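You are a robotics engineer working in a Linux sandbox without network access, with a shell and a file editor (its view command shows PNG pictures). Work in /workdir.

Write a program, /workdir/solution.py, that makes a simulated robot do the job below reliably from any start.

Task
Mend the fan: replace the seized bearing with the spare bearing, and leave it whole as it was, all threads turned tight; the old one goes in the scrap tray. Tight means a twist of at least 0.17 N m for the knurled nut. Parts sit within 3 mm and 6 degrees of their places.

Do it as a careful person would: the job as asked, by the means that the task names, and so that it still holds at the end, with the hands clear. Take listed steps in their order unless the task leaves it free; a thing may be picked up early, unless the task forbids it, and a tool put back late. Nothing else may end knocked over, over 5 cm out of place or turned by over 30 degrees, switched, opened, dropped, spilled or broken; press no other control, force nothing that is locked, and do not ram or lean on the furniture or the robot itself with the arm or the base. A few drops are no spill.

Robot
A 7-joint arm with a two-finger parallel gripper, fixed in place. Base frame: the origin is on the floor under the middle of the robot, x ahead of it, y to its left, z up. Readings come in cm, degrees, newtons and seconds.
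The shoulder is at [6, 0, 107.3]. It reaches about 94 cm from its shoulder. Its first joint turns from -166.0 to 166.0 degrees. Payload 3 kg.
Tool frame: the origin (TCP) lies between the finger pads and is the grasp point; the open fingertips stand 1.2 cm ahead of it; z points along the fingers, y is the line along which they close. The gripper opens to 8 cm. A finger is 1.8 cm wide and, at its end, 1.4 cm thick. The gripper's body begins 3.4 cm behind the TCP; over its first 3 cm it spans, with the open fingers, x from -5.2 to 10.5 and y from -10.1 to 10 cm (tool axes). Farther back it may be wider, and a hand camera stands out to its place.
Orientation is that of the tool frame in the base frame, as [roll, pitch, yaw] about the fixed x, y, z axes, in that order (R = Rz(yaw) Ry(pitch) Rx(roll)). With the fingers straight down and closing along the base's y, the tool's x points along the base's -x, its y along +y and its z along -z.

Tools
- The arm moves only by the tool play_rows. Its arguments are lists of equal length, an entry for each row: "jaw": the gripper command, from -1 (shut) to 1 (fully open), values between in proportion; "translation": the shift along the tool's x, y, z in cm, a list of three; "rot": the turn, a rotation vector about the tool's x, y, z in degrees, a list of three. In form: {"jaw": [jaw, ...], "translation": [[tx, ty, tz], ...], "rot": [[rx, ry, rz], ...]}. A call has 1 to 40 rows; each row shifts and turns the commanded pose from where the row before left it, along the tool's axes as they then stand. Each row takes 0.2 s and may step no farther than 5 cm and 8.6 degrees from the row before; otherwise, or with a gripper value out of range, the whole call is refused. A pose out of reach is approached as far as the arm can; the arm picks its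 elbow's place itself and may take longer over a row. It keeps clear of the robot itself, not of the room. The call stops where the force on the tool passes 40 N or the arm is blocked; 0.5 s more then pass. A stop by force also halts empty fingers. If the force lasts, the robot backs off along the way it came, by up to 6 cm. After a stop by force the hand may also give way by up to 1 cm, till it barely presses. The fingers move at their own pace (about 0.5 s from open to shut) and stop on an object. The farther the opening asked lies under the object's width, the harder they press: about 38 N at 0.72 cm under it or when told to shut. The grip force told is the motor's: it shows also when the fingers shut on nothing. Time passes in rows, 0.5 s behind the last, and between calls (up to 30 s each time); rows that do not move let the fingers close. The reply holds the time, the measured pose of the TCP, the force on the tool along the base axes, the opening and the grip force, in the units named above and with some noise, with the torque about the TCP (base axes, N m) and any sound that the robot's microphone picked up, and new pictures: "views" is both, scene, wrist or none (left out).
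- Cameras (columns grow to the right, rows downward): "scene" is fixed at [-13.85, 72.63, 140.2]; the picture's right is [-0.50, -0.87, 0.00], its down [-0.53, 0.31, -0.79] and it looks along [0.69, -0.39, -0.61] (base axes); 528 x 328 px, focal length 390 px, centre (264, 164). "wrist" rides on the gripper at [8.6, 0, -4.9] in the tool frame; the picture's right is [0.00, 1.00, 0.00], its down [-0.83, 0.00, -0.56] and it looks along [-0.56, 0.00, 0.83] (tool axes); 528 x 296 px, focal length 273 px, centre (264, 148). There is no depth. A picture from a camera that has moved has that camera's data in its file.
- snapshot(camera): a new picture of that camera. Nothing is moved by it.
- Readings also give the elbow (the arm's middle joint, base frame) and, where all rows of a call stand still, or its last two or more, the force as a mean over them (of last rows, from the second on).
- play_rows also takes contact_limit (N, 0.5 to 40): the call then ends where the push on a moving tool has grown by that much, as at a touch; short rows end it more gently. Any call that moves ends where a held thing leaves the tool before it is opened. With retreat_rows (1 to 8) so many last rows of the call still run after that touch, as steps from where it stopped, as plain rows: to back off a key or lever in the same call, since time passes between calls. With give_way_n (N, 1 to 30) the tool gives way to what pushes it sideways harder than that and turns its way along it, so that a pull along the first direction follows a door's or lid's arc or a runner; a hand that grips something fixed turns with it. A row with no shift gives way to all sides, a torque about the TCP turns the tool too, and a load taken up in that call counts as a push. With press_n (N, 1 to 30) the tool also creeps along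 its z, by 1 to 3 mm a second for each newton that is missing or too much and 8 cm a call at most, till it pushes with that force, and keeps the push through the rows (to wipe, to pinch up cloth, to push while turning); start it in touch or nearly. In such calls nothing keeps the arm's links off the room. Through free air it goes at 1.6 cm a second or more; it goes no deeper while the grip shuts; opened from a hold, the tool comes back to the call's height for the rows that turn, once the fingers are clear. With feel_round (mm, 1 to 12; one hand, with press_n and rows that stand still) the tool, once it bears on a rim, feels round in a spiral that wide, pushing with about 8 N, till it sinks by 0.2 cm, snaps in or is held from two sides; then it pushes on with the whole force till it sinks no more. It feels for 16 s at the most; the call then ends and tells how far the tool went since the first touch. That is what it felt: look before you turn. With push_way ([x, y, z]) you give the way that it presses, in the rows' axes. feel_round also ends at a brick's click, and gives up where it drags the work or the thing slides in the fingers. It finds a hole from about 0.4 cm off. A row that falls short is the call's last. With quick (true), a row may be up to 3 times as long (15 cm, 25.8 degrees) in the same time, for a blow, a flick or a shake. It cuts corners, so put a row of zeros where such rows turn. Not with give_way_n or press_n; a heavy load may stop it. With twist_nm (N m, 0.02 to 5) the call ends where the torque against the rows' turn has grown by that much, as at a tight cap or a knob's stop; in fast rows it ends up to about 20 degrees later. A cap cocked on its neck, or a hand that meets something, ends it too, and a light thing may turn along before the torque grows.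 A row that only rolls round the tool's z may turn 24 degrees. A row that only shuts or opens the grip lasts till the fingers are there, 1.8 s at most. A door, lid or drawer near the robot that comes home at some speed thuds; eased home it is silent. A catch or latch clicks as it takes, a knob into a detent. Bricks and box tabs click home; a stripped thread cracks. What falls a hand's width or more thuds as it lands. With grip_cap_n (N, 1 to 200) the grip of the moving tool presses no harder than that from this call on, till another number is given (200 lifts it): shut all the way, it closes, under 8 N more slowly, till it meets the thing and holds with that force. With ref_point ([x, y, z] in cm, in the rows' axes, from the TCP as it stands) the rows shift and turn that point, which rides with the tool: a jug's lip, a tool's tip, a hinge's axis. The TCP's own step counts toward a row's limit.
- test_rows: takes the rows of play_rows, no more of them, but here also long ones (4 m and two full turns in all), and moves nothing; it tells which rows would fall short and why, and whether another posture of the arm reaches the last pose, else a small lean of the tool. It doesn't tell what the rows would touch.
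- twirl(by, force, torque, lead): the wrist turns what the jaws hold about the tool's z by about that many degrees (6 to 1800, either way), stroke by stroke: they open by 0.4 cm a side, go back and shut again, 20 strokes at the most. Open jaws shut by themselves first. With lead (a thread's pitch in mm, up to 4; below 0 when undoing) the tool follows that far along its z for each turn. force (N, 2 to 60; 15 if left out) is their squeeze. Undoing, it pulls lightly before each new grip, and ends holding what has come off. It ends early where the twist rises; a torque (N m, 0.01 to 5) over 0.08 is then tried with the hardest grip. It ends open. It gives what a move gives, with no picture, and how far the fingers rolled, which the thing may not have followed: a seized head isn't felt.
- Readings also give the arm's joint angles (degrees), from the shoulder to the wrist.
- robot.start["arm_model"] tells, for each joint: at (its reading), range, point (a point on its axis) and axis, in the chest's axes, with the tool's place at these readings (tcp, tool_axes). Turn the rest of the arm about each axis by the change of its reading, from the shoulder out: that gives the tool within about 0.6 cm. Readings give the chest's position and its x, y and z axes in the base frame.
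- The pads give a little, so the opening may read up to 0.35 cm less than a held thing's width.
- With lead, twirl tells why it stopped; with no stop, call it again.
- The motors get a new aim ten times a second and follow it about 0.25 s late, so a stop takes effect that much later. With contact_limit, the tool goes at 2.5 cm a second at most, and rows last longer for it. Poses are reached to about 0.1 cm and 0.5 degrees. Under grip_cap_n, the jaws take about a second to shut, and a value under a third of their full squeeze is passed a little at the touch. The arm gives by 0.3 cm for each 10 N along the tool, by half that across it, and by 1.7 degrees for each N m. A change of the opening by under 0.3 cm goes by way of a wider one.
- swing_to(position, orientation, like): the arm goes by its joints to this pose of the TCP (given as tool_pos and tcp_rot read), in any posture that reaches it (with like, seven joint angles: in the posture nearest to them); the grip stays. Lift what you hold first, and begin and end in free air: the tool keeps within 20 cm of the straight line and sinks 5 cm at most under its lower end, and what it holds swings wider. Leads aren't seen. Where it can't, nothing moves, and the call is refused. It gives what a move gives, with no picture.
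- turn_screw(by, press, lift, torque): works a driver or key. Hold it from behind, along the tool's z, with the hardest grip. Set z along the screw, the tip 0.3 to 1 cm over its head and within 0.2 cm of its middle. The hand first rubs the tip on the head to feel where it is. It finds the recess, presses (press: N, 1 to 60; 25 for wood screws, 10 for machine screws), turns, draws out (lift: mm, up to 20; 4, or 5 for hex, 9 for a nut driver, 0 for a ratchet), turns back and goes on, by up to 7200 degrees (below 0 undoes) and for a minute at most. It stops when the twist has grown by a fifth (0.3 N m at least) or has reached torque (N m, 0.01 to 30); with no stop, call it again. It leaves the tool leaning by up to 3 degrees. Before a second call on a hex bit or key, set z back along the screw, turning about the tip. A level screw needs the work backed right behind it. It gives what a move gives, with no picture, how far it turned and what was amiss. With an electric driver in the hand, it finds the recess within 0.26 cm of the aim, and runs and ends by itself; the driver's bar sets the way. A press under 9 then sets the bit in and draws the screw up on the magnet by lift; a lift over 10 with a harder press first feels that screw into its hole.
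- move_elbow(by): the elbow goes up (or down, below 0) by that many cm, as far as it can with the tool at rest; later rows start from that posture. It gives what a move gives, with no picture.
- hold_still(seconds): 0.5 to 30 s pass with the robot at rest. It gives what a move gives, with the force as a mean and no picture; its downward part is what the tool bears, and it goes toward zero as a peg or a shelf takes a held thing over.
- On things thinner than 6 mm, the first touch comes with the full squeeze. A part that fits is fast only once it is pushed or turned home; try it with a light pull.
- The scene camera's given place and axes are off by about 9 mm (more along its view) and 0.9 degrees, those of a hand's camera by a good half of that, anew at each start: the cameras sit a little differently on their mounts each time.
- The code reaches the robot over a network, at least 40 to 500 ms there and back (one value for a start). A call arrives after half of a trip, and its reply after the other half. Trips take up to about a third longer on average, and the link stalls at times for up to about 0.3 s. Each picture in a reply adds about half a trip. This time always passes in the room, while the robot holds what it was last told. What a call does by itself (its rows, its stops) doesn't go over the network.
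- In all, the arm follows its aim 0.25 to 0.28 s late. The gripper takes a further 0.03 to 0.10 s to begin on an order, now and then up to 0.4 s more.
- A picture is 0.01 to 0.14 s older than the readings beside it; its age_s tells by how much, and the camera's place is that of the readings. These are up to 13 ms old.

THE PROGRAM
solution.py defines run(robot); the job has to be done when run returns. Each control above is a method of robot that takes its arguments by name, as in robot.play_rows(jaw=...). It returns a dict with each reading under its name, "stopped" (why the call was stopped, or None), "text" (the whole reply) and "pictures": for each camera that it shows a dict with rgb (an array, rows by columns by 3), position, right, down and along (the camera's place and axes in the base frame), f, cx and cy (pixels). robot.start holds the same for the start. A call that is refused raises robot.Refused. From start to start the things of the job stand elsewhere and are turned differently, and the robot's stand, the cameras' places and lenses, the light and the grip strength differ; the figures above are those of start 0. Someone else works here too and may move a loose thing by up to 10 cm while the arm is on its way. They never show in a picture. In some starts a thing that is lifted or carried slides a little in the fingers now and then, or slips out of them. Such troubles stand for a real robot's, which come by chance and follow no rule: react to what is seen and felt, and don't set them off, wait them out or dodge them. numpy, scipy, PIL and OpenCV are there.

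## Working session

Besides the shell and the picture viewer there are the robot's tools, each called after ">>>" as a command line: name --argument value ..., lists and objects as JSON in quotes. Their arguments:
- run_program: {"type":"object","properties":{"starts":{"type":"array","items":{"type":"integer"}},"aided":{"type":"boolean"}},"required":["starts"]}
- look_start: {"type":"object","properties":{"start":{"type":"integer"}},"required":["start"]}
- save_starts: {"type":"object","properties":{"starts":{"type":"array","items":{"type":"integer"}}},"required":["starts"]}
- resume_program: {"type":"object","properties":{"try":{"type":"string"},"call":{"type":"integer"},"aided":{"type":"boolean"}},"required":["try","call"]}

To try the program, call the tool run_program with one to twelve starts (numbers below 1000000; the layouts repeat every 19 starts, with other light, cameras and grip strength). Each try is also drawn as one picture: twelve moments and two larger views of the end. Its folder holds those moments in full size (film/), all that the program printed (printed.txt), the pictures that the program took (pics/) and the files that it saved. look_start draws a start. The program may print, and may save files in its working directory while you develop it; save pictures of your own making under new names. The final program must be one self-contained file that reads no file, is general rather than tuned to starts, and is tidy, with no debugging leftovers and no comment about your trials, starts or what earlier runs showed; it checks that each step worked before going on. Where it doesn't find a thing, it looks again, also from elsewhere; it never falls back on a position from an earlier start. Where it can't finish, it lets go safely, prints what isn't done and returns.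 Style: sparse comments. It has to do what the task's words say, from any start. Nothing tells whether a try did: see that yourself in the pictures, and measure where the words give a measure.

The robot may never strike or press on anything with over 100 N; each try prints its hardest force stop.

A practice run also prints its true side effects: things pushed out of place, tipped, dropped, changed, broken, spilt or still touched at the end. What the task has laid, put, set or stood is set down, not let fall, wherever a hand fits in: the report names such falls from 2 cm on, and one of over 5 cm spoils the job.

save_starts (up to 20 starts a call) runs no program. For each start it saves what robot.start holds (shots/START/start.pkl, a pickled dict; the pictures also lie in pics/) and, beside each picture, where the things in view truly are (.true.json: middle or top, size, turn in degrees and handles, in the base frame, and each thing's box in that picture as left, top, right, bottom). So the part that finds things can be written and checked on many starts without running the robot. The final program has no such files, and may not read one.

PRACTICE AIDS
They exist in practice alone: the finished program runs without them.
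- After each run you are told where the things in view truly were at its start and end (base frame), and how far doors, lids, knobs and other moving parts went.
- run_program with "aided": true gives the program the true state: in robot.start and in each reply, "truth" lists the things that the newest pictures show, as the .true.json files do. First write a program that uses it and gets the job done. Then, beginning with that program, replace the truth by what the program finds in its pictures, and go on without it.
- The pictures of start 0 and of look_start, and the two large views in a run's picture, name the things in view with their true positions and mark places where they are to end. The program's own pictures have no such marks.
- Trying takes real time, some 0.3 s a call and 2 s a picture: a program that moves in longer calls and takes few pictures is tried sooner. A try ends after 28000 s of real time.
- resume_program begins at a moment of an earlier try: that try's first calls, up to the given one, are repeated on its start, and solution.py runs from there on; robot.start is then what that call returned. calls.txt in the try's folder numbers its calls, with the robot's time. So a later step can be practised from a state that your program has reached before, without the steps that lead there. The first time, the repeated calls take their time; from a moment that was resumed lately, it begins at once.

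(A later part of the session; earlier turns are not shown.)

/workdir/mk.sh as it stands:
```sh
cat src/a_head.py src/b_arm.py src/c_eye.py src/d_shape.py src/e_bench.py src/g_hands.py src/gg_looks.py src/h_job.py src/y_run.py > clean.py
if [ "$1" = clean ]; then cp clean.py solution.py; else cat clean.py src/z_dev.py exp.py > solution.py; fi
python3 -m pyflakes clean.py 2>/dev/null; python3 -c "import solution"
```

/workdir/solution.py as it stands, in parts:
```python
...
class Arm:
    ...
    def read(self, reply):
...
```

>>> run_program --starts '[170,171,172,173,174,175,176,177,178,179,180,181]' --aided false

```text
start 170: the program ran to its end; ended at 1145 s after 440 calls; force stops 0; side effects: none; picture: runs/043_start170/film.png
truly, at the start (base frame, cm): exhaust fan motor middle [39.5, -20.1, 80.3], turned -122.0 degrees; end shield middle [37.9, -19.1, 81.5], turned -122.0 degrees; spare bearing middle [36.7, -34.3, 74.4], turned 63.0 degrees; knurled nut middle [40.8, -14.6, 81.4], turned -122.0 degrees; knurled nut middle [35.1, -23.6, 81.4], turned -122.0 degrees; fan impeller middle [37.9, -19.1, 86.2], turned -122.0 degrees; tray top [51.0, 5.0, 74.4], turned -90.0 degrees; scrap tray middle [51.0, 5.0, 75.2], turned -90.0 degrees; fan leaflet middle [68.8, -25.7, 87.3], turned -105.0 degrees
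truly, at the end (base frame, cm): exhaust fan motor middle [39.4, -20.0, 80.3], turned -122.0 degrees; end shield middle [37.9, -19.1, 81.5], turned -122.0 degrees; knurled nut middle [40.7, -14.5, 81.4], turned 178.0 degrees; knurled nut middle [35.0, -23.5, 81.4], turned -83.0 degrees; fan impeller middle [37.8, -19.0, 86.2], turned -122.0 degrees; seized bearing middle [50.9, 5.9, 74.8], turned 0.0 degrees; tray top [51.0, 5.0, 74.4], turned -90.0 degrees; fan leaflet middle [68.8, -25.7, 87.3], turned -105.0 degrees; scrap tray middle [51.0, 5.0, 75.2], turned -90.0 degrees
440 The fan is mended and the seized bearing lies in the scrap tray.

start 171: the program ran to its end; ended at 1300 s after 469 calls; force stops 0; side effects: none; picture: runs/043_start171/film.png
truly, at the start (base frame, cm): exhaust fan motor middle [55.0, 31.8, 80.3], turned 10.0 degrees; end shield middle [55.3, 30.0, 81.5], turned 10.0 degrees; spare bearing middle [46.1, 45.2, 74.4], turned 171.0 degrees; knurled nut middle [50.1, 29.1, 81.4], turned 10.0 degrees; knurled nut middle [60.5, 31.0, 81.4], turned 10.0 degrees; fan impeller middle [55.3, 30.0, 86.2], turned 10.0 degrees; tray top [32.5, 60.8, 74.4], turned -45.0 degrees; scrap tray middle [32.5, 60.8, 75.2], turned -45.0 degrees; fan leaflet middle [65.2, 57.4, 87.3], turned -49.0 degrees
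truly, at the end (base frame, cm): exhaust fan motor middle [55.0, 31.7, 80.3], turned 10.0 degrees; end shield middle [55.3, 30.0, 81.5], turned 10.0 degrees; knurled nut middle [50.1, 29.1, 81.4], turned -17.0 degrees; knurled nut middle [60.6, 30.9, 81.4], turned -3.0 degrees; fan impeller middle [55.3, 30.0, 86.2], turned 9.0 degrees; seized bearing middle [31.9, 61.3, 74.8], turned 31.0 degrees; tray top [32.5, 60.8, 74.4], turned -45.0 degrees; fan leaflet middle [65.2, 57.4, 87.3], turned -49.0 degrees
169 Trying to take off the end shield: the end shield slipped out of the fingers.
469 The fan is mended and the seized bearing lies in the scrap tray.

start 172: the program ran to its end; ended at 1081 s after 439 calls; force stops 0; side effects: none; picture: runs/043_start172/film.png
truly, at the start (base frame, cm): exhaust fan motor middle [28.0, 51.4, 80.3], turned -79.0 degrees; end shield middle [26.2, 51.1, 81.5], turned -79.0 degrees; spare bearing middle [48.8, 38.1, 74.4], turned 22.0 degrees; knurled nut middle [27.2, 45.9, 81.4], turned -79.0 degrees; fan impeller middle [26.2, 51.1, 86.2], turned -79.0 degrees; tray top [0.0, 56.0, 74.4], turned 0.0 degrees; scrap tray middle [0.0, 56.0, 75.2], turned 0.0 degrees
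truly, at the end (base frame, cm): exhaust fan motor middle [27.8, 51.3, 80.3], turned -78.0 degrees; end shield middle [26.0, 50.9, 81.5], turned -78.0 degrees; knurled nut middle [24.9, 56.1, 81.4], turned -89.0 degrees; knurled nut middle [27.1, 45.7, 81.4], turned -29.0 degrees; fan impeller middle [26.0, 50.9, 86.2], turned -78.0 degrees; seized bearing middle [2.0, 55.9, 74.8], turned -91.0 degrees; tray top [0.0, 56.0, 74.4], turned 0.0 degrees; fan leaflet middle [32.2, 74.4, 87.3], turned 6.0 degrees; scrap tray middle [0.0, 56.0, 75.2], turned 0.0 degrees
439 The fan is mended and the seized bearing lies in the scrap tray.

start 173: the program ran to its end; ended at 1155 s after 463 calls; force stops 0; side effects: none; picture: runs/043_start173/film.png
truly, at the start (base frame, cm): exhaust fan motor middle [36.4, 56.1, 80.3], turned 10.0 degrees; end shield middle [36.7, 54.3, 81.5], turned 10.0 degrees; spare bearing middle [33.9, 69.5, 74.4], turned 27.0 degrees; knurled nut middle [31.5, 53.4, 81.4], turned 10.0 degrees; fan impeller middle [36.7, 54.3, 86.2], turned 10.0 degrees; tray top [10.0, 66.0, 74.4], turned 0.0 degrees
truly, at the end (base frame, cm): exhaust fan motor middle [36.3, 55.9, 80.3], turned 10.0 degrees; end shield middle [36.6, 54.2, 81.5], turned 10.0 degrees; knurled nut middle [31.5, 53.2, 81.4], turned 52.0 degrees; knurled nut middle [41.9, 55.1, 81.4], turned 43.0 degrees; fan impeller middle [36.7, 54.2, 86.2], turned 11.0 degrees; seized bearing middle [9.1, 65.8, 74.8], turned -44.0 degrees; tray top [10.0, 66.0, 74.4], turned 0.0 degrees; fan leaflet middle [32.7, 84.9, 87.3], turned -2.0 degrees; scrap tray middle [10.0, 66.0, 75.2], turned 0.0 degrees
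219 Trying to fit the spare bearing: the fingers closed to 0.0 cm, not on the spare bearing.
463 The fan is mended and the seized bearing lies in the scrap tray.

start 174: the program ran to its end; ended at 1043 s after 427 calls; force stops 0; side effects: none; picture: runs/043_start174/film.png
truly, at the start (base frame, cm): exhaust fan motor middle [42.0, 50.8, 80.3], turned -115.0 degrees; end shield middle [40.3, 51.5, 81.5], turned -115.0 degrees; spare bearing middle [63.7, 27.7, 74.4], turned 97.0 degrees; knurled nut middle [42.5, 56.4, 81.4], turned -115.0 degrees; knurled nut middle [38.1, 46.7, 81.4], turned -115.0 degrees; fan impeller middle [40.3, 51.6, 86.2], turned -115.0 degrees; tray top [32.5, 75.0, 74.4], turned -45.0 degrees
truly, at the end (base frame, cm): exhaust fan motor middle [42.1, 51.0, 80.3], turned -113.0 degrees; end shield middle [40.4, 51.7, 81.5], turned -112.0 degrees; knurled nut middle [42.4, 56.6, 81.4], turned 125.0 degrees; knurled nut middle [38.4, 46.8, 81.4], turned -125.0 degrees; fan impeller middle [40.4, 51.7, 86.2], turned -112.0 degrees; seized bearing middle [31.9, 75.5, 74.8], turned -135.0 degrees; tray top [32.5, 75.0, 74.4], turned -45.0 degrees; fan leaflet middle [69.7, 64.3, 87.3], turned -35.0 degrees; scrap tray middle [32.5, 75.0, 75.2], turned -45.0 degrees
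28 Trying to take off the impeller: the impeller slipped out of the fingers.
427 The fan is mended and the seized bearing lies in the scrap tray.

start 175: the program ran to its end; ended at 1377 s after 504 calls; force stops 0; side effects: none; picture: runs/043_start175/film.png
truly, at the start (base frame, cm): exhaust fan motor middle [30.5, 57.2, 80.3], turned 22.0 degrees; end shield middle [31.2, 55.5, 81.5], turned 22.0 degrees; spare bearing middle [43.4, 34.5, 74.4], turned 2.0 degrees; knurled nut middle [26.2, 53.5, 81.4], turned 22.0 degrees; fan impeller middle [31.2, 55.5, 86.2], turned 22.0 degrees; tray top [10.0, 56.0, 74.4], turned 0.0 degrees
truly, at the end (base frame, cm): exhaust fan motor middle [30.5, 56.9, 80.3], turned 23.0 degrees; end shield middle [31.2, 55.2, 81.5], turned 22.0 degrees; knurled nut middle [26.3, 53.2, 81.4], turned 58.0 degrees; knurled nut middle [36.1, 57.3, 81.4], turned -71.0 degrees; fan impeller middle [31.2, 55.3, 86.2], turned 22.0 degrees; seized bearing middle [9.7, 55.9, 74.8], turned -45.0 degrees; tray top [10.0, 56.0, 74.4], turned 0.0 degrees; fan leaflet middle [41.1, 78.8, 87.3], turned 0.0 degrees; scrap tray middle [10.0, 56.0, 75.2], turned 0.0 degrees
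82 Trying to take off the first nut: the nut slipped out of the fingers.
305 Trying to screw on the first nut: the nut slipped out of the fingers.
347 Trying to screw on the first nut: the nut slipped out of the fingers.
504 The fan is mended and the seized bearing lies in the scrap tray.

start 176: the program ran to its end; ended at 1051 s after 427 calls; force stops 0; side effects: none; picture: runs/043_start176/film.png
truly, at the start (base frame, cm): exhaust fan motor middle [30.2, 38.7, 80.3], turned 19.0 degrees; end shield middle [30.8, 37.0, 81.5], turned 19.0 degrees; spare bearing middle [16.8, 52.1, 74.4], turned 19.0 degrees; knurled nut middle [25.8, 35.3, 81.4], turned 19.0 degrees; knurled nut middle [35.8, 38.6, 81.4], turned 19.0 degrees; fan impeller middle [30.8, 36.9, 86.2], turned 19.0 degrees; tray top [0.0, 51.0, 74.4], turned 0.0 degrees; scrap tray middle [0.0, 51.0, 75.2], turned 0.0 degrees
truly, at the end (base frame, cm): exhaust fan motor middle [30.2, 38.5, 80.3], turned 18.0 degrees; end shield middle [30.8, 36.7, 81.5], turned 18.0 degrees; knurled nut middle [25.7, 35.1, 81.4], turned -34.0 degrees; fan impeller middle [30.8, 36.8, 86.2], turned 18.0 degrees; seized bearing middle [-0.9, 50.9, 74.8], turned 90.0 degrees; tray top [0.0, 51.0, 74.4], turned 0.0 degrees; fan leaflet middle [42.2, 69.8, 87.3], turned 7.0 degrees; scrap tray middle [0.0, 51.0, 75.2], turned 0.0 degrees
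427 The fan is mended and the seized bearing lies in the scrap tray.

start 177: the program ran to its end; ended at 1154 s after 466 calls; force stops 0; side effects: none; picture: runs/043_start177/film.png
truly, at the start (base frame, cm): exhaust fan motor middle [28.7, 52.2, 80.3], turned 18.0 degrees; end shield middle [29.3, 50.5, 81.5], turned 18.0 degrees; spare bearing middle [45.6, 60.1, 74.4], turned 102.0 degrees; knurled nut middle [24.2, 48.9, 81.4], turned 18.0 degrees; fan impeller middle [29.3, 50.5, 86.2], turned 18.0 degrees; tray top [5.0, 61.0, 74.4], turned 0.0 degrees
truly, at the end (base frame, cm): exhaust fan motor middle [28.8, 52.1, 80.3], turned 17.0 degrees; end shield middle [29.4, 50.3, 81.5], turned 17.0 degrees; knurled nut middle [24.3, 48.8, 81.4], turned -37.0 degrees; knurled nut middle [34.4, 51.9, 81.4], turned -4.0 degrees; fan impeller middle [29.3, 50.3, 86.2], turned 17.0 degrees; seized bearing middle [4.1, 60.9, 74.8], turned 61.0 degrees; tray top [5.0, 61.0, 74.4], turned 0.0 degrees; fan leaflet middle [41.2, 77.0, 87.3], turned 2.0 degrees; scrap tray middle [5.0, 61.0, 75.2], turned 0.0 degrees
261 Trying to fit the end shield: the fingers closed to 0.0 cm, not on the end shield.
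466 The fan is mended and the seized bearing lies in the scrap tray.

start 178: the program ran to its end; ended at 1145 s after 427 calls; force stops 0; side effects: none; picture: runs/043_start178/film.png
truly, at the start (base frame, cm): exhaust fan motor middle [23.2, 52.0, 80.3], turned -58.0 degrees; end shield middle [21.6, 51.1, 81.5], turned -58.0 degrees; spare bearing middle [44.2, 52.6, 74.4], turned -169.0 degrees; knurled nut middle [18.8, 55.6, 81.4], turned -58.0 degrees; knurled nut middle [24.4, 46.6, 81.4], turned -58.0 degrees; fan impeller middle [21.6, 51.1, 86.2], turned -58.0 degrees; tray top [0.0, 61.0, 74.4], turned 0.0 degrees
truly, at the end (base frame, cm): exhaust fan motor middle [23.1, 52.1, 80.3], turned -57.0 degrees; end shield middle [21.5, 51.1, 81.5], turned -57.0 degrees; knurled nut middle [18.7, 55.6, 81.4], turned -92.0 degrees; knurled nut middle [24.4, 46.7, 81.4], turned -91.0 degrees; fan impeller middle [21.5, 51.1, 86.2], turned -58.0 degrees; seized bearing middle [-0.7, 60.9, 74.8], turned -89.0 degrees; tray top [0.0, 61.0, 74.4], turned 0.0 degrees; fan leaflet middle [27.8, 81.7, 87.3], turned -2.0 degrees; scrap tray middle [0.0, 61.0, 75.2], turned 0.0 degrees
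387 Trying to fit the impeller: the fingers closed to 0.0 cm, not on the impeller.
427 The fan is mended and the seized bearing lies in the scrap tray.

start 179: the program ran to its end; ended at 1278 s after 459 calls; force stops 0; side effects: none; picture: runs/043_start179/film.png
truly, at the start (base frame, cm): exhaust fan motor middle [25.9, 48.8, 80.3], turned -9.0 degrees; end shield middle [25.7, 47.1, 81.5], turned -9.0 degrees; spare bearing middle [29.3, 61.0, 74.4], turned -13.0 degrees; knurled nut middle [30.9, 46.2, 81.4], turned -9.0 degrees; fan impeller middle [25.7, 47.0, 86.2], turned -9.0 degrees; tray top [5.0, 56.0, 74.4], turned 0.0 degrees; fan leaflet middle [35.9, 75.3, 87.3], turned 0.0 degrees; scrap tray middle [5.0, 56.0, 75.2], turned 0.0 degrees
truly, at the end (base frame, cm): exhaust fan motor middle [25.9, 48.8, 80.3], turned -9.0 degrees; end shield middle [25.6, 47.0, 81.5], turned -9.0 degrees; knurled nut middle [20.4, 47.9, 81.4], turned 2.0 degrees; knurled nut middle [30.9, 46.2, 81.4], turned -37.0 degrees; fan impeller middle [25.6, 47.0, 86.2], turned -10.0 degrees; seized bearing middle [4.3, 56.1, 74.8], turned 92.0 degrees; tray top [5.0, 56.0, 74.4], turned 0.0 degrees; fan leaflet middle [35.9, 75.3, 87.3], turned 0.0 degrees; scrap tray middle [5.0, 56.0, 75.2], turned 0.0 degrees
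459 The fan is mended and the seized bearing lies in the scrap tray.

start 180: the program ran to its end; ended at 1183 s after 417 calls; force stops 0; side effects: none; picture: runs/043_start180/film.png
truly, at the start (base frame, cm): exhaust fan motor middle [40.6, 48.2, 80.3], turned -17.0 degrees; end shield middle [40.1, 46.5, 81.5], turned -17.0 degrees; spare bearing middle [54.1, 34.8, 74.4], turned -68.0 degrees; fan impeller middle [40.1, 46.5, 86.2], turned -17.0 degrees; tray top [5.0, 51.0, 74.4], turned 0.0 degrees
truly, at the end (base frame, cm): exhaust fan motor middle [40.5, 48.2, 80.3], turned -16.0 degrees; end shield middle [39.9, 46.4, 81.5], turned -16.0 degrees; knurled nut middle [34.9, 47.9, 81.4], turned -113.0 degrees; knurled nut middle [45.1, 44.9, 81.4], turned -133.0 degrees; fan impeller middle [40.0, 46.4, 86.2], turned -16.0 degrees; seized bearing middle [4.1, 50.9, 74.8], turned -76.0 degrees; fan leaflet middle [46.9, 71.9, 87.3], turned 6.0 degrees
417 The fan is mended and the seized bearing lies in the scrap tray.

start 181: the program ran to its end; ended at 1156 s after 466 calls; force stops 0; side effects: none; picture: runs/043_start181/film.png
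truly, at the start (base frame, cm): exhaust fan motor middle [30.6, 56.0, 80.3], turned -39.0 degrees; end shield middle [29.5, 54.6, 81.5], turned -39.0 degrees; spare bearing middle [61.2, 54.3, 74.4], turned 11.0 degrees; knurled nut middle [25.4, 57.9, 81.4], turned -39.0 degrees; knurled nut middle [33.7, 51.3, 81.4], turned -39.0 degrees; fan impeller middle [29.5, 54.6, 86.2], turned -39.0 degrees; tray top [5.0, 61.0, 74.4], turned 0.0 degrees; scrap tray middle [5.0, 61.0, 75.2], turned 0.0 degrees
truly, at the end (base frame, cm): exhaust fan motor middle [30.5, 55.9, 80.3], turned -39.0 degrees; end shield middle [29.4, 54.4, 81.5], turned -39.0 degrees; knurled nut middle [25.3, 57.8, 81.4], turned 12.0 degrees; knurled nut middle [33.5, 51.1, 81.4], turned -74.0 degrees; fan impeller middle [29.4, 54.4, 86.2], turned -39.0 degrees; seized bearing middle [3.9, 61.0, 74.8], turned -90.0 degrees; tray top [5.0, 61.0, 74.4], turned 0.0 degrees; fan leaflet middle [45.2, 81.9, 87.3], turned 5.0 degrees; scrap tray middle [5.0, 61.0, 75.2], turned 0.0 degrees
466 The fan is mended and the seized bearing lies in the scrap tray.
```

```bash
cd /workdir && sh mk.sh clean && wc solution.py && python3 -c "import ast;ast.parse(open('solution.py').read())" && grep -n "open(\|truth\|pickle" solution.py | head; ls
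```

```text
 1744 10196 85669 solution.py
1402:    def move_to_the_open(self, part):
1452:                self.move_to_the_open(part)
clean.py
dev.py
ed.py
exp.py
lg.py
lib0.py
mk.sh
old
pics
runs
sheet.py
shots
show.sh
solution.py
src
st.py
start0
t1.py
t2.py
t3.py
t_b.py
t_cal.py
t_fing.py
t_fing2.py
t_joint.py
v
```

>>> run_program --starts '[182,183,184,185,186,187,188,189,190,191,192,193]'

```text
start 182: the program ran to its end; ended at 1278 s after 434 calls; force stops 0; side effects: none; picture: runs/044_start182/film.png
truly, at the start (base frame, cm): exhaust fan motor middle [53.2, -31.4, 80.3], turned -94.0 degrees; end shield middle [51.4, -31.2, 81.5], turned -94.0 degrees; spare bearing middle [34.8, -27.2, 74.4], turned 13.0 degrees; knurled nut middle [51.8, -26.0, 81.4], turned -94.0 degrees; fan impeller middle [51.4, -31.2, 86.2], turned -94.0 degrees; tray top [51.0, 5.0, 74.4], turned -90.0 degrees; scrap tray middle [51.0, 5.0, 75.2], turned -90.0 degrees
truly, at the end (base frame, cm): exhaust fan motor middle [53.1, -31.3, 80.3], turned -94.0 degrees; end shield middle [51.3, -31.3, 81.5], turned -94.0 degrees; knurled nut middle [51.6, -25.9, 81.4], turned -62.0 degrees; knurled nut middle [50.9, -36.5, 81.4], turned -98.0 degrees; fan impeller middle [51.3, -31.2, 86.2], turned -94.0 degrees; seized bearing middle [51.0, 5.7, 74.8], turned -150.0 degrees; tray top [51.0, 5.0, 74.4], turned -90.0 degrees; fan leaflet middle [74.1, -30.4, 87.3], turned -90.0 degrees
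The fan is mended and the seized bearing lies in the scrap tray.

start 183: the program ran to its end; ended at 1086 s after 437 calls; force stops 0; side effects: none; picture: runs/044_start183/film.png
truly, at the start (base frame, cm): exhaust fan motor middle [27.9, 45.8, 80.3], turned 8.0 degrees; end shield middle [28.1, 44.0, 81.5], turned 8.0 degrees; spare bearing middle [41.1, 58.5, 74.4], turned 21.0 degrees; knurled nut middle [22.9, 43.3, 81.4], turned 8.0 degrees; fan impeller middle [28.1, 44.0, 86.2], turned 8.0 degrees; tray top [0.0, 56.0, 74.4], turned 0.0 degrees
truly, at the end (base frame, cm): exhaust fan motor middle [27.9, 45.7, 80.3], turned 8.0 degrees; end shield middle [28.2, 44.0, 81.5], turned 8.0 degrees; knurled nut middle [22.9, 43.2, 81.4], turned 51.0 degrees; fan impeller middle [28.2, 43.9, 86.2], turned 8.0 degrees; seized bearing middle [-0.9, 55.9, 74.8], turned 90.0 degrees; tray top [0.0, 56.0, 74.4], turned 0.0 degrees; fan leaflet middle [31.4, 77.9, 87.3], turned 0.0 degrees; scrap tray middle [0.0, 56.0, 75.2], turned 0.0 degrees
The fan is mended and the seized bearing lies in the scrap tray.

start 184: the program ran to its end; ended at 1215 s after 528 calls; force stops 0; side effects: none; picture: runs/044_start184/film.png
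truly, at the start (base frame, cm): exhaust fan motor middle [51.8, 31.5, 80.3], turned -6.0 degrees; end shield middle [51.6, 29.7, 81.5], turned -6.0 degrees; spare bearing middle [70.3, 13.5, 74.4], turned 157.0 degrees; knurled nut middle [46.3, 30.2, 81.4], turned -6.0 degrees; knurled nut middle [56.9, 29.2, 81.4], turned -6.0 degrees; fan impeller middle [51.6, 29.7, 86.2], turned -6.0 degrees; tray top [39.6, 60.8, 74.4], turned -45.0 degrees; scrap tray middle [39.6, 60.8, 75.2], turned -45.0 degrees; fan leaflet middle [71.5, 56.8, 87.3], turned -48.0 degrees
truly, at the end (base frame, cm): exhaust fan motor middle [51.8, 31.4, 80.3], turned -5.0 degrees; end shield middle [51.7, 29.7, 81.5], turned -6.0 degrees; knurled nut middle [46.4, 30.1, 81.4], turned -104.0 degrees; knurled nut middle [56.9, 29.1, 81.4], turned 27.0 degrees; fan impeller middle [51.6, 29.6, 86.2], turned -6.0 degrees; seized bearing middle [38.8, 61.4, 74.8], turned 31.0 degrees; tray top [39.6, 60.8, 74.4], turned -45.0 degrees; fan leaflet middle [71.5, 56.8, 87.3], turned -48.0 degrees; scrap tray middle [39.6, 60.8, 75.2], turned -45.0 degrees
The fan is mended and the seized bearing lies in the scrap tray.

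start 185: the program ran to its end; ended at 1078 s after 427 calls; force stops 0; side effects: none; picture: runs/044_start185/film.png
truly, at the start (base frame, cm): exhaust fan motor middle [38.7, 71.5, 80.3], turned -30.0 degrees; end shield middle [37.8, 69.9, 81.5], turned -30.0 degrees; spare bearing middle [60.2, 54.5, 74.4], turned -162.0 degrees; knurled nut middle [33.2, 72.5, 81.4], turned -30.0 degrees; fan impeller middle [37.8, 69.9, 86.2], turned -30.0 degrees; tray top [10.0, 76.0, 74.4], turned 0.0 degrees
truly, at the end (base frame, cm): exhaust fan motor middle [38.5, 71.3, 80.3], turned -29.0 degrees; end shield middle [37.6, 69.8, 81.5], turned -30.0 degrees; knurled nut middle [33.0, 72.4, 81.4], turned -60.0 degrees; fan impeller middle [37.6, 69.8, 86.2], turned -29.0 degrees; seized bearing middle [9.2, 76.0, 74.8], turned -89.0 degrees; tray top [10.0, 76.0, 74.4], turned 0.0 degrees; fan leaflet middle [51.9, 97.8, 87.3], turned -1.0 degrees; scrap tray middle [10.0, 76.0, 75.2], turned 0.0 degrees
The fan is mended and the seized bearing lies in the scrap tray.

start 186: the program ran to its end; ended at 1148 s after 462 calls; force stops 0; side effects: none; picture: runs/044_start186/film.png
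truly, at the start (base frame, cm): exhaust fan motor middle [38.1, 52.2, 80.3], turned 16.0 degrees; end shield middle [38.6, 50.5, 81.5], turned 16.0 degrees; spare bearing middle [21.9, 35.9, 74.4], turned 88.0 degrees; knurled nut middle [33.5, 49.0, 81.4], turned 16.0 degrees; fan impeller middle [38.6, 50.5, 86.2], turned 16.0 degrees; tray top [0.0, 51.0, 74.4], turned 0.0 degrees
truly, at the end (base frame, cm): exhaust fan motor middle [38.2, 51.8, 80.3], turned 15.0 degrees; end shield middle [38.6, 50.0, 81.5], turned 14.0 degrees; knurled nut middle [33.5, 48.7, 81.4], turned 25.0 degrees; knurled nut middle [43.8, 51.4, 81.4], turned 53.0 degrees; fan impeller middle [38.7, 50.0, 86.2], turned 14.0 degrees; seized bearing middle [-0.6, 51.0, 74.8], turned 45.0 degrees; tray top [0.0, 51.0, 74.4], turned 0.0 degrees; fan leaflet middle [28.2, 73.3, 87.3], turned 1.0 degrees
The fan is mended and the seized bearing lies in the scrap tray.

start 187: the program ran to its end; ended at 1144 s after 440 calls; force stops 0; side effects: none; picture: runs/044_start187/film.png
truly, at the start (base frame, cm): exhaust fan motor middle [16.3, 51.7, 80.3], turned -10.0 degrees; end shield middle [15.9, 49.9, 81.5], turned -10.0 degrees; spare bearing middle [56.3, 52.8, 74.4], turned -167.0 degrees; knurled nut middle [10.7, 50.9, 81.4], turned -10.0 degrees; fan impeller middle [15.9, 49.9, 86.2], turned -10.0 degrees; tray top [0.0, 61.0, 74.4], turned 0.0 degrees
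truly, at the end (base frame, cm): exhaust fan motor middle [16.4, 51.5, 80.3], turned -10.0 degrees; end shield middle [16.1, 49.7, 81.5], turned -10.0 degrees; knurled nut middle [10.9, 50.7, 81.4], turned -46.0 degrees; knurled nut middle [21.3, 48.8, 81.4], turned 23.0 degrees; fan impeller middle [16.1, 49.7, 86.2], turned -10.0 degrees; seized bearing middle [-1.1, 60.9, 74.8], turned 89.0 degrees; tray top [0.0, 61.0, 74.4], turned 0.0 degrees; scrap tray middle [0.0, 61.0, 75.2], turned 0.0 degrees
The fan is mended and the seized bearing lies in the scrap tray.

start 188: the program ran to its end; ended at 1162 s after 451 calls; force stops 0; side effects: none; picture: runs/044_start188/film.png
truly, at the start (base frame, cm): exhaust fan motor middle [32.0, 54.5, 80.3], turned -16.0 degrees; end shield middle [31.5, 52.8, 81.5], turned -16.0 degrees; spare bearing middle [51.0, 47.5, 74.4], turned -160.0 degrees; knurled nut middle [26.4, 54.2, 81.4], turned -16.0 degrees; fan impeller middle [31.5, 52.8, 86.2], turned -16.0 degrees; tray top [18.4, 74.9, 74.4], turned -45.0 degrees
truly, at the end (base frame, cm): exhaust fan motor middle [32.0, 54.4, 80.3], turned -17.0 degrees; end shield middle [31.4, 52.7, 81.5], turned -18.0 degrees; knurled nut middle [26.4, 54.2, 81.4], turned -50.0 degrees; fan impeller middle [31.4, 52.7, 86.2], turned -16.0 degrees; seized bearing middle [19.0, 74.3, 74.8], turned -121.0 degrees; tray top [18.4, 74.9, 74.4], turned -45.0 degrees; fan leaflet middle [49.5, 72.4, 87.3], turned -50.0 degrees; scrap tray middle [18.4, 74.9, 75.2], turned -45.0 degrees
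Trying to fit the end shield: the fingers closed to 0.0 cm, not on the end shield.
The fan is mended and the seized bearing lies in the scrap tray.

start 189: the program ran to its end; ended at 1163 s after 457 calls; force stops 0; side effects: none; picture: runs/044_start189/film.png
truly, at the start (base frame, cm): exhaust fan motor middle [39.5, -20.1, 80.3], turned -122.0 degrees; end shield middle [37.9, -19.1, 81.5], turned -122.0 degrees; spare bearing middle [36.7, -34.3, 74.4], turned 63.0 degrees; knurled nut middle [40.8, -14.6, 81.4], turned -122.0 degrees; knurled nut middle [35.1, -23.6, 81.4], turned -122.0 degrees; fan impeller middle [37.9, -19.1, 86.2], turned -122.0 degrees; tray top [51.0, 5.0, 74.4], turned -90.0 degrees; fan leaflet middle [68.8, -25.7, 87.3], turned -105.0 degrees
truly, at the end (base frame, cm): exhaust fan motor middle [39.5, -19.9, 80.3], turned -121.0 degrees; end shield middle [37.9, -18.9, 81.5], turned -122.0 degrees; knurled nut middle [40.7, -14.4, 81.4], turned -155.0 degrees; knurled nut middle [35.2, -23.5, 81.4], turned -157.0 degrees; fan impeller middle [37.9, -18.9, 86.2], turned -121.0 degrees; seized bearing middle [50.9, 5.9, 74.8], turned 0.0 degrees; tray top [51.0, 5.0, 74.4], turned -90.0 degrees; fan leaflet middle [68.8, -25.7, 87.3], turned -105.0 degrees; scrap tray middle [51.0, 5.0, 75.2], turned -90.0 degrees
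Trying to screw on the first nut: the nut slipped out of the fingers.
The fan is mended and the seized bearing lies in the scrap tray.

start 190: the program ran to its end; ended at 1102 s after 446 calls; force stops 0; side effects: none; picture: runs/044_start190/film.png
truly, at the start (base frame, cm): exhaust fan motor middle [55.0, 31.8, 80.3], turned 10.0 degrees; end shield middle [55.3, 30.0, 81.5], turned 10.0 degrees; spare bearing middle [46.1, 45.2, 74.4], turned 171.0 degrees; knurled nut middle [50.1, 29.1, 81.4], turned 10.0 degrees; knurled nut middle [60.5, 31.0, 81.4], turned 10.0 degrees; fan impeller middle [55.3, 30.0, 86.2], turned 10.0 degrees; tray top [32.5, 60.8, 74.4], turned -45.0 degrees
truly, at the end (base frame, cm): exhaust fan motor middle [55.0, 31.8, 80.3], turned 10.0 degrees; end shield middle [55.3, 30.1, 81.5], turned 10.0 degrees; knurled nut middle [50.0, 29.1, 81.4], turned 44.0 degrees; knurled nut middle [60.5, 30.9, 81.4], turned 66.0 degrees; fan impeller middle [55.3, 30.0, 86.2], turned 10.0 degrees; seized bearing middle [31.8, 61.4, 74.8], turned 31.0 degrees; tray top [32.5, 60.8, 74.4], turned -45.0 degrees; fan leaflet middle [65.2, 57.4, 87.3], turned -49.0 degrees
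The fan is mended and the seized bearing lies in the scrap tray.

start 191: the program ran to its end; ended at 1170 s after 457 calls; force stops 0; side effects: none; picture: runs/044_start191/film.png
truly, at the start (base frame, cm): exhaust fan motor middle [28.0, 51.4, 80.3], turned -79.0 degrees; end shield middle [26.2, 51.1, 81.5], turned -79.0 degrees; spare bearing middle [48.8, 38.1, 74.4], turned 22.0 degrees; knurled nut middle [25.2, 56.3, 81.4], turned -79.0 degrees; fan impeller middle [26.2, 51.1, 86.2], turned -79.0 degrees; tray top [0.0, 56.0, 74.4], turned 0.0 degrees
truly, at the end (base frame, cm): exhaust fan motor middle [27.9, 51.5, 80.3], turned -79.0 degrees; end shield middle [26.1, 51.2, 81.5], turned -79.0 degrees; knurled nut middle [25.0, 56.3, 81.4], turned -57.0 degrees; knurled nut middle [27.1, 46.0, 81.4], turned -45.0 degrees; fan impeller middle [26.1, 51.1, 86.2], turned -78.0 degrees; seized bearing middle [-1.0, 56.1, 74.8], turned -90.0 degrees; tray top [0.0, 56.0, 74.4], turned 0.0 degrees; fan leaflet middle [32.1, 74.4, 87.3], turned 6.0 degrees; scrap tray middle [0.0, 56.0, 75.2], turned 0.0 degrees
Trying to fit the impeller: the impeller slipped out of the fingers.
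The fan is mended and the seized bearing lies in the scrap tray.

start 192: the program ran to its end; ended at 1212 s after 422 calls; force stops 0; side effects: none; picture: runs/044_start192/film.png
truly, at the start (base frame, cm): exhaust fan motor middle [36.4, 56.1, 80.3], turned 10.0 degrees; end shield middle [36.7, 54.3, 81.5], turned 10.0 degrees; spare bearing middle [33.9, 69.5, 74.4], turned 27.0 degrees; knurled nut middle [31.5, 53.4, 81.4], turned 10.0 degrees; knurled nut middle [41.9, 55.3, 81.4], turned 10.0 degrees; fan impeller middle [36.7, 54.3, 86.2], turned 10.0 degrees; tray top [10.0, 66.0, 74.4], turned 0.0 degrees; scrap tray middle [10.0, 66.0, 75.2], turned 0.0 degrees
truly, at the end (base frame, cm): exhaust fan motor middle [36.4, 56.0, 80.3], turned 10.0 degrees; end shield middle [36.8, 54.3, 81.5], turned 10.0 degrees; knurled nut middle [31.5, 53.2, 81.4], turned 62.0 degrees; knurled nut middle [42.0, 55.2, 81.4], turned 49.0 degrees; fan impeller middle [36.7, 54.2, 86.2], turned 11.0 degrees; seized bearing middle [9.2, 65.9, 74.8], turned -45.0 degrees; tray top [10.0, 66.0, 74.4], turned 0.0 degrees; fan leaflet middle [32.7, 84.9, 87.3], turned -2.0 degrees; scrap tray middle [10.0, 66.0, 75.2], turned 0.0 degrees
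The fan is mended and the seized bearing lies in the scrap tray.

start 193: the program ran to its end; ended at 1107 s after 426 calls; force stops 0; side effects: none; picture: runs/044_start193/film.png
truly, at the start (base frame, cm): exhaust fan motor middle [42.0, 50.8, 80.3], turned -115.0 degrees; end shield middle [40.3, 51.5, 81.5], turned -115.0 degrees; spare bearing middle [63.7, 27.7, 74.4], turned 96.0 degrees; knurled nut middle [42.6, 56.4, 81.4], turned -115.0 degrees; knurled nut middle [38.1, 46.7, 81.4], turned -115.0 degrees; fan impeller middle [40.3, 51.5, 86.2], turned -115.0 degrees; tray top [32.5, 74.9, 74.4], turned -45.0 degrees
truly, at the end (base frame, cm): exhaust fan motor middle [41.9, 50.8, 80.3], turned -113.0 degrees; end shield middle [40.2, 51.5, 81.5], turned -113.0 degrees; knurled nut middle [42.3, 56.4, 81.4], turned 126.0 degrees; knurled nut middle [38.2, 46.6, 81.4], turned -148.0 degrees; fan impeller middle [40.3, 51.5, 86.2], turned -113.0 degrees; seized bearing middle [32.1, 75.3, 74.8], turned -135.0 degrees; tray top [32.5, 74.9, 74.4], turned -45.0 degrees; fan leaflet middle [69.7, 64.3, 87.3], turned -35.0 degrees; scrap tray middle [32.5, 74.9, 75.2], turned -45.0 degrees
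The fan is mended and the seized bearing lies in the scrap tray.
```

```bash
cd /workdir && cat v/endsheet.py && python3 v/endsheet.py 044 183 185 188 && ls runs/044_start183 runs/044_start183/film
```

```text
import sys, glob
from PIL import Image, ImageDraw
run, starts = sys.argv[1], sys.argv[2:]
rows = []
for s in starts:
    fs = sorted(glob.glob(f'runs/{run}_start{s}/pics/*_wrist.png'), key=lambda f: int(f.split('/')[-1].split('_')[0]))
    rows.append((s, fs[-9:]))
W, H = 352, 197
pick = [0, 1, 2, 3, 8]
im = Image.new('RGB', (W * len(pick), H * len(rows)))
for r, (s, fs) in enumerate(rows):
    for c, k in enumerate(pick):
        t = Image.open(fs[k]).convert('RGB').resize((W, H))
        ImageDraw.Draw(t).text((3, 3), s + ' ' + fs[k].split('/')[-1], fill=(255, 0, 0))
        im.paste(t, (c * W, r * H))
im.save('v/endsheet.png')
runs/044_start183:
calls.txt
film
film.png
pics
printed.txt
solution.py

runs/044_start183/film:
00_0s.png
01_37s.png
02_74s.png
03_104s.png
04_171s.png
05_246s.png
06_359s.png
07_495s.png
08_679s.png
09_800s.png
10_957s.png
11_1086s.png
```

View /workdir/v/endsheet.png

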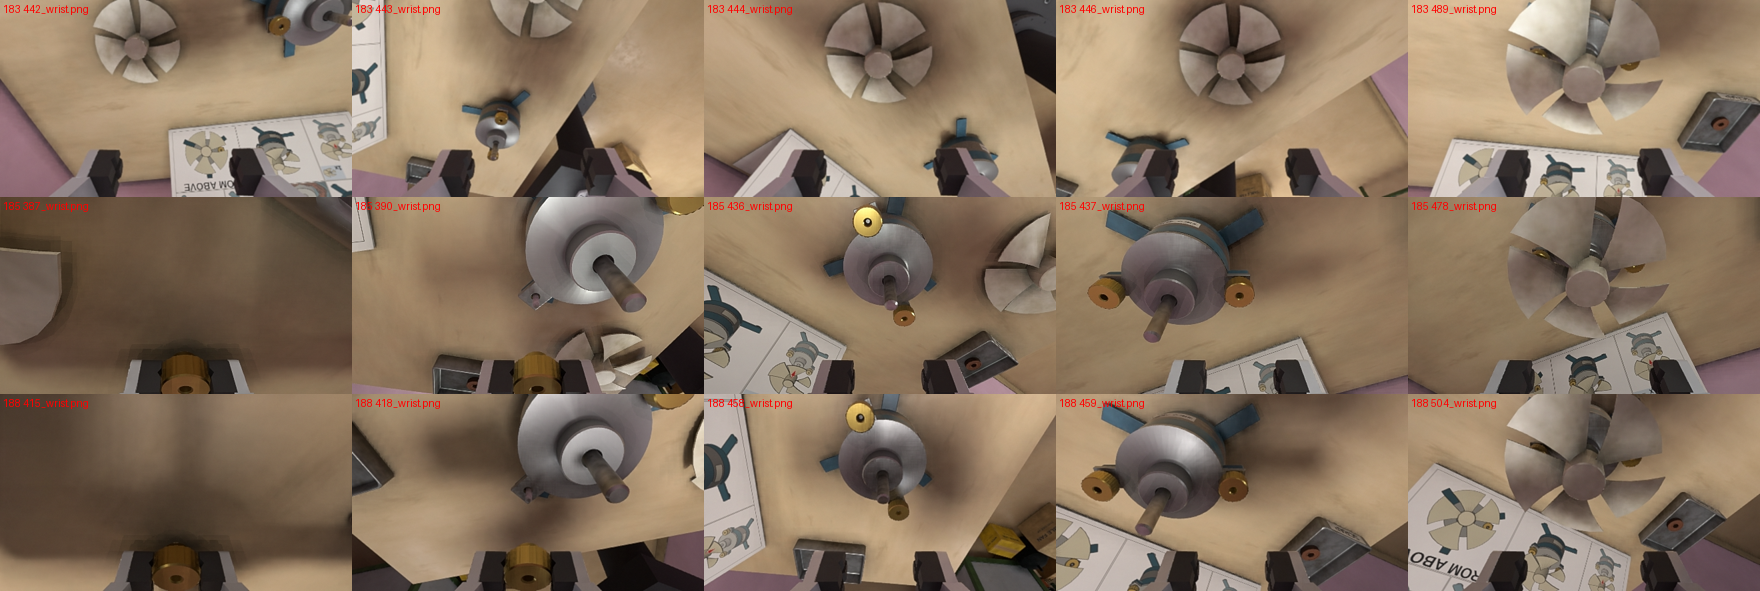

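View /workdir/runs/044_start188/film.png

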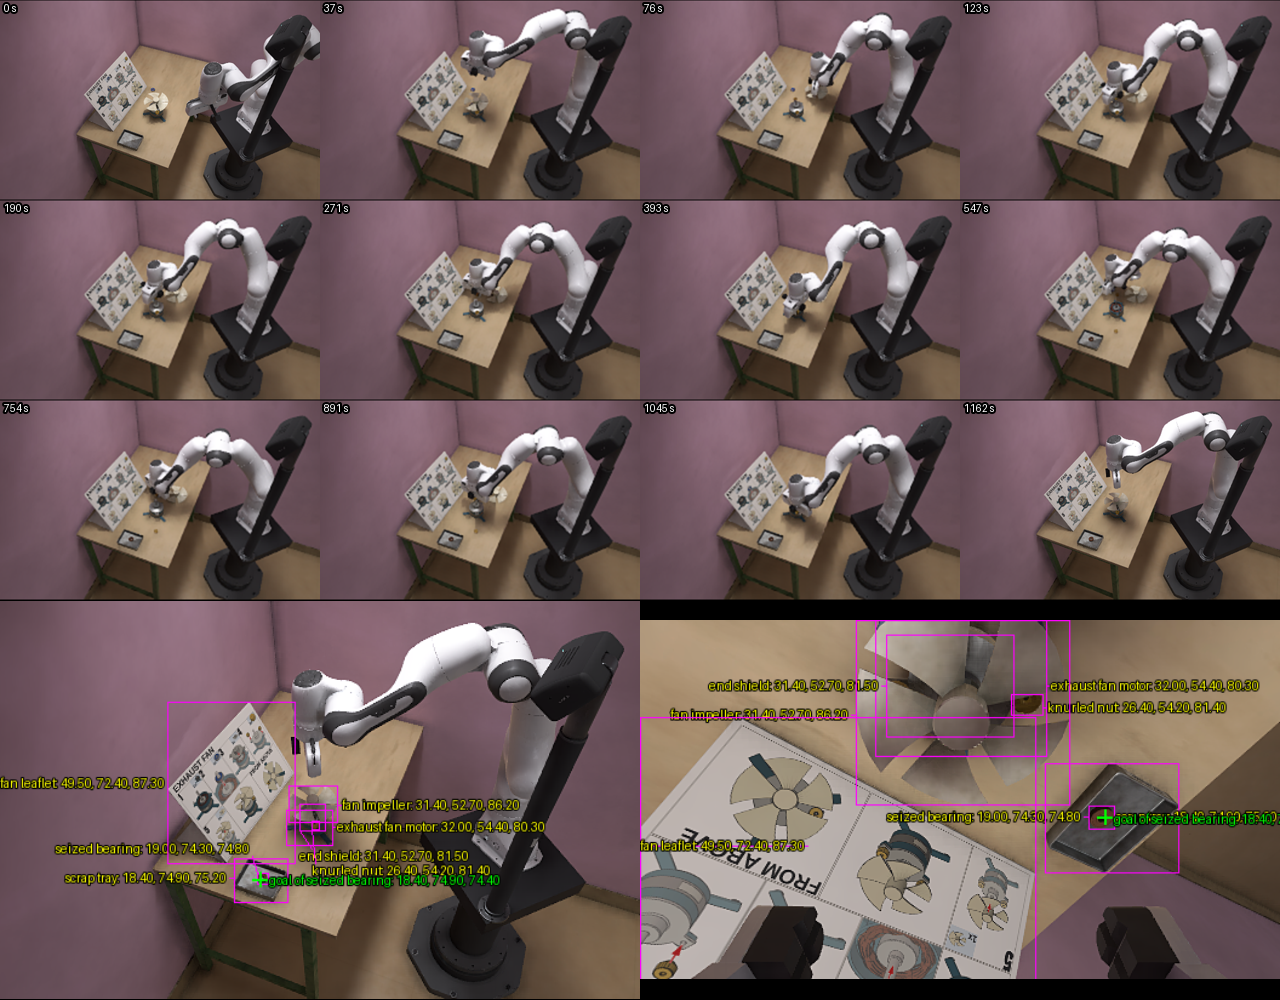

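```bash
cd /workdir && for s in 188 189 191 184; do echo == $s; cat runs/044_start$s/printed.txt; done; sed -n 1,5p runs/044_start188/calls.txt; cmp solution.py runs/044_start188/solution.py && echo same
```

```text
== 188
Trying to fit the end shield: the fingers closed to 0.0 cm, not on the end shield.
The fan is mended and the seized bearing lies in the scrap tray.
== 189
Trying to screw on the first nut: the nut slipped out of the fingers.
The fan is mended and the seized bearing lies in the scrap tray.
== 191
Trying to fit the impeller: the impeller slipped out of the fingers.
The fan is mended and the seized bearing lies in the scrap tray.
== 184
The fan is mended and the seized bearing lies in the scrap tray.
1 1.8 s play_rows
2 3.0 s play_rows
3 5.1 s play_rows
4 7.2 s play_rows
5 9.3 s play_rows
same
```

```bash
cd /workdir && cat v/pics.py; for s in 188 189 191 184; do echo == $s; ls runs/044_start$s/pics | grep png | sed 's/_wrist.png//; s/_scene.png/s/' | tr '\n' ' '; echo; done; awk '{print $4}' runs/044_start184/calls.txt | sort | uniq -c; awk '{print $4}' runs/044_start185/calls.txt | sort | uniq -c
```

```text
import sys
from PIL import Image, ImageDraw
d, ns = sys.argv[1], sys.argv[2:]
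cols = 3 if len(ns) != 4 else 2
W, H = 528, 296
im = Image.new('RGB', (W * cols, H * -(-len(ns) // cols)))
for i, n in enumerate(ns):
    t = Image.open(f'runs/{d}/pics/{int(n):03d}_wrist.png').convert('RGB').resize((W, H))
    ImageDraw.Draw(t).text((3, 3), n, fill=(255, 0, 0))
    im.paste(t, (i % cols * W, i // cols * H))
im.save('v/pics.png')
== 188
000s 000 001 002 003 005 006 007 009 011 012 013 015 016 018 019 023 024 052 054 057 058 137 138 202 203 221 222 237 242 243 246 258 261 285 286 311 312 316 329 330 331 333 334 335 337 343 347 353 354 357 363 367 403 404 407 415 418 458 459 462 471 474 503 504 
== 189
000s 000 001 002 003 005 006 007 009 011 012 013 015 016 018 019 023 024 050 052 055 056 125 127 188 189 212 213 230 236 237 241 251 255 288 289 306 307 310 322 325 336 337 340 353 359 360 361 362 363 365 372 375 413 414 417 425 428 466 467 470 480 483 508 509 
== 191
000s 000 001 002 003 005 006 007 009 011 012 013 015 016 018 019 023 024 047 049 052 053 129 130 195 196 221 222 238 244 245 249 259 263 281 282 301 302 304 312 315 322 323 327 338 341 394 395 398 404 407 452 453 456 467 472 473 474 476 477 479 484 487 509 510 
== 184
000s 000 001 002 003 005 006 007 009 011 012 013 015 016 018 019 023 024 044 046 049 050 122 123 182 183 205 207 224 230 231 234 241 244 264 265 283 284 286 298 301 309 310 313 322 325 381 382 386 393 397 541 542 545 553 556 580 581 
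    522 play_rows
      6 test_rows
    421 play_rows
      6 test_rows
```

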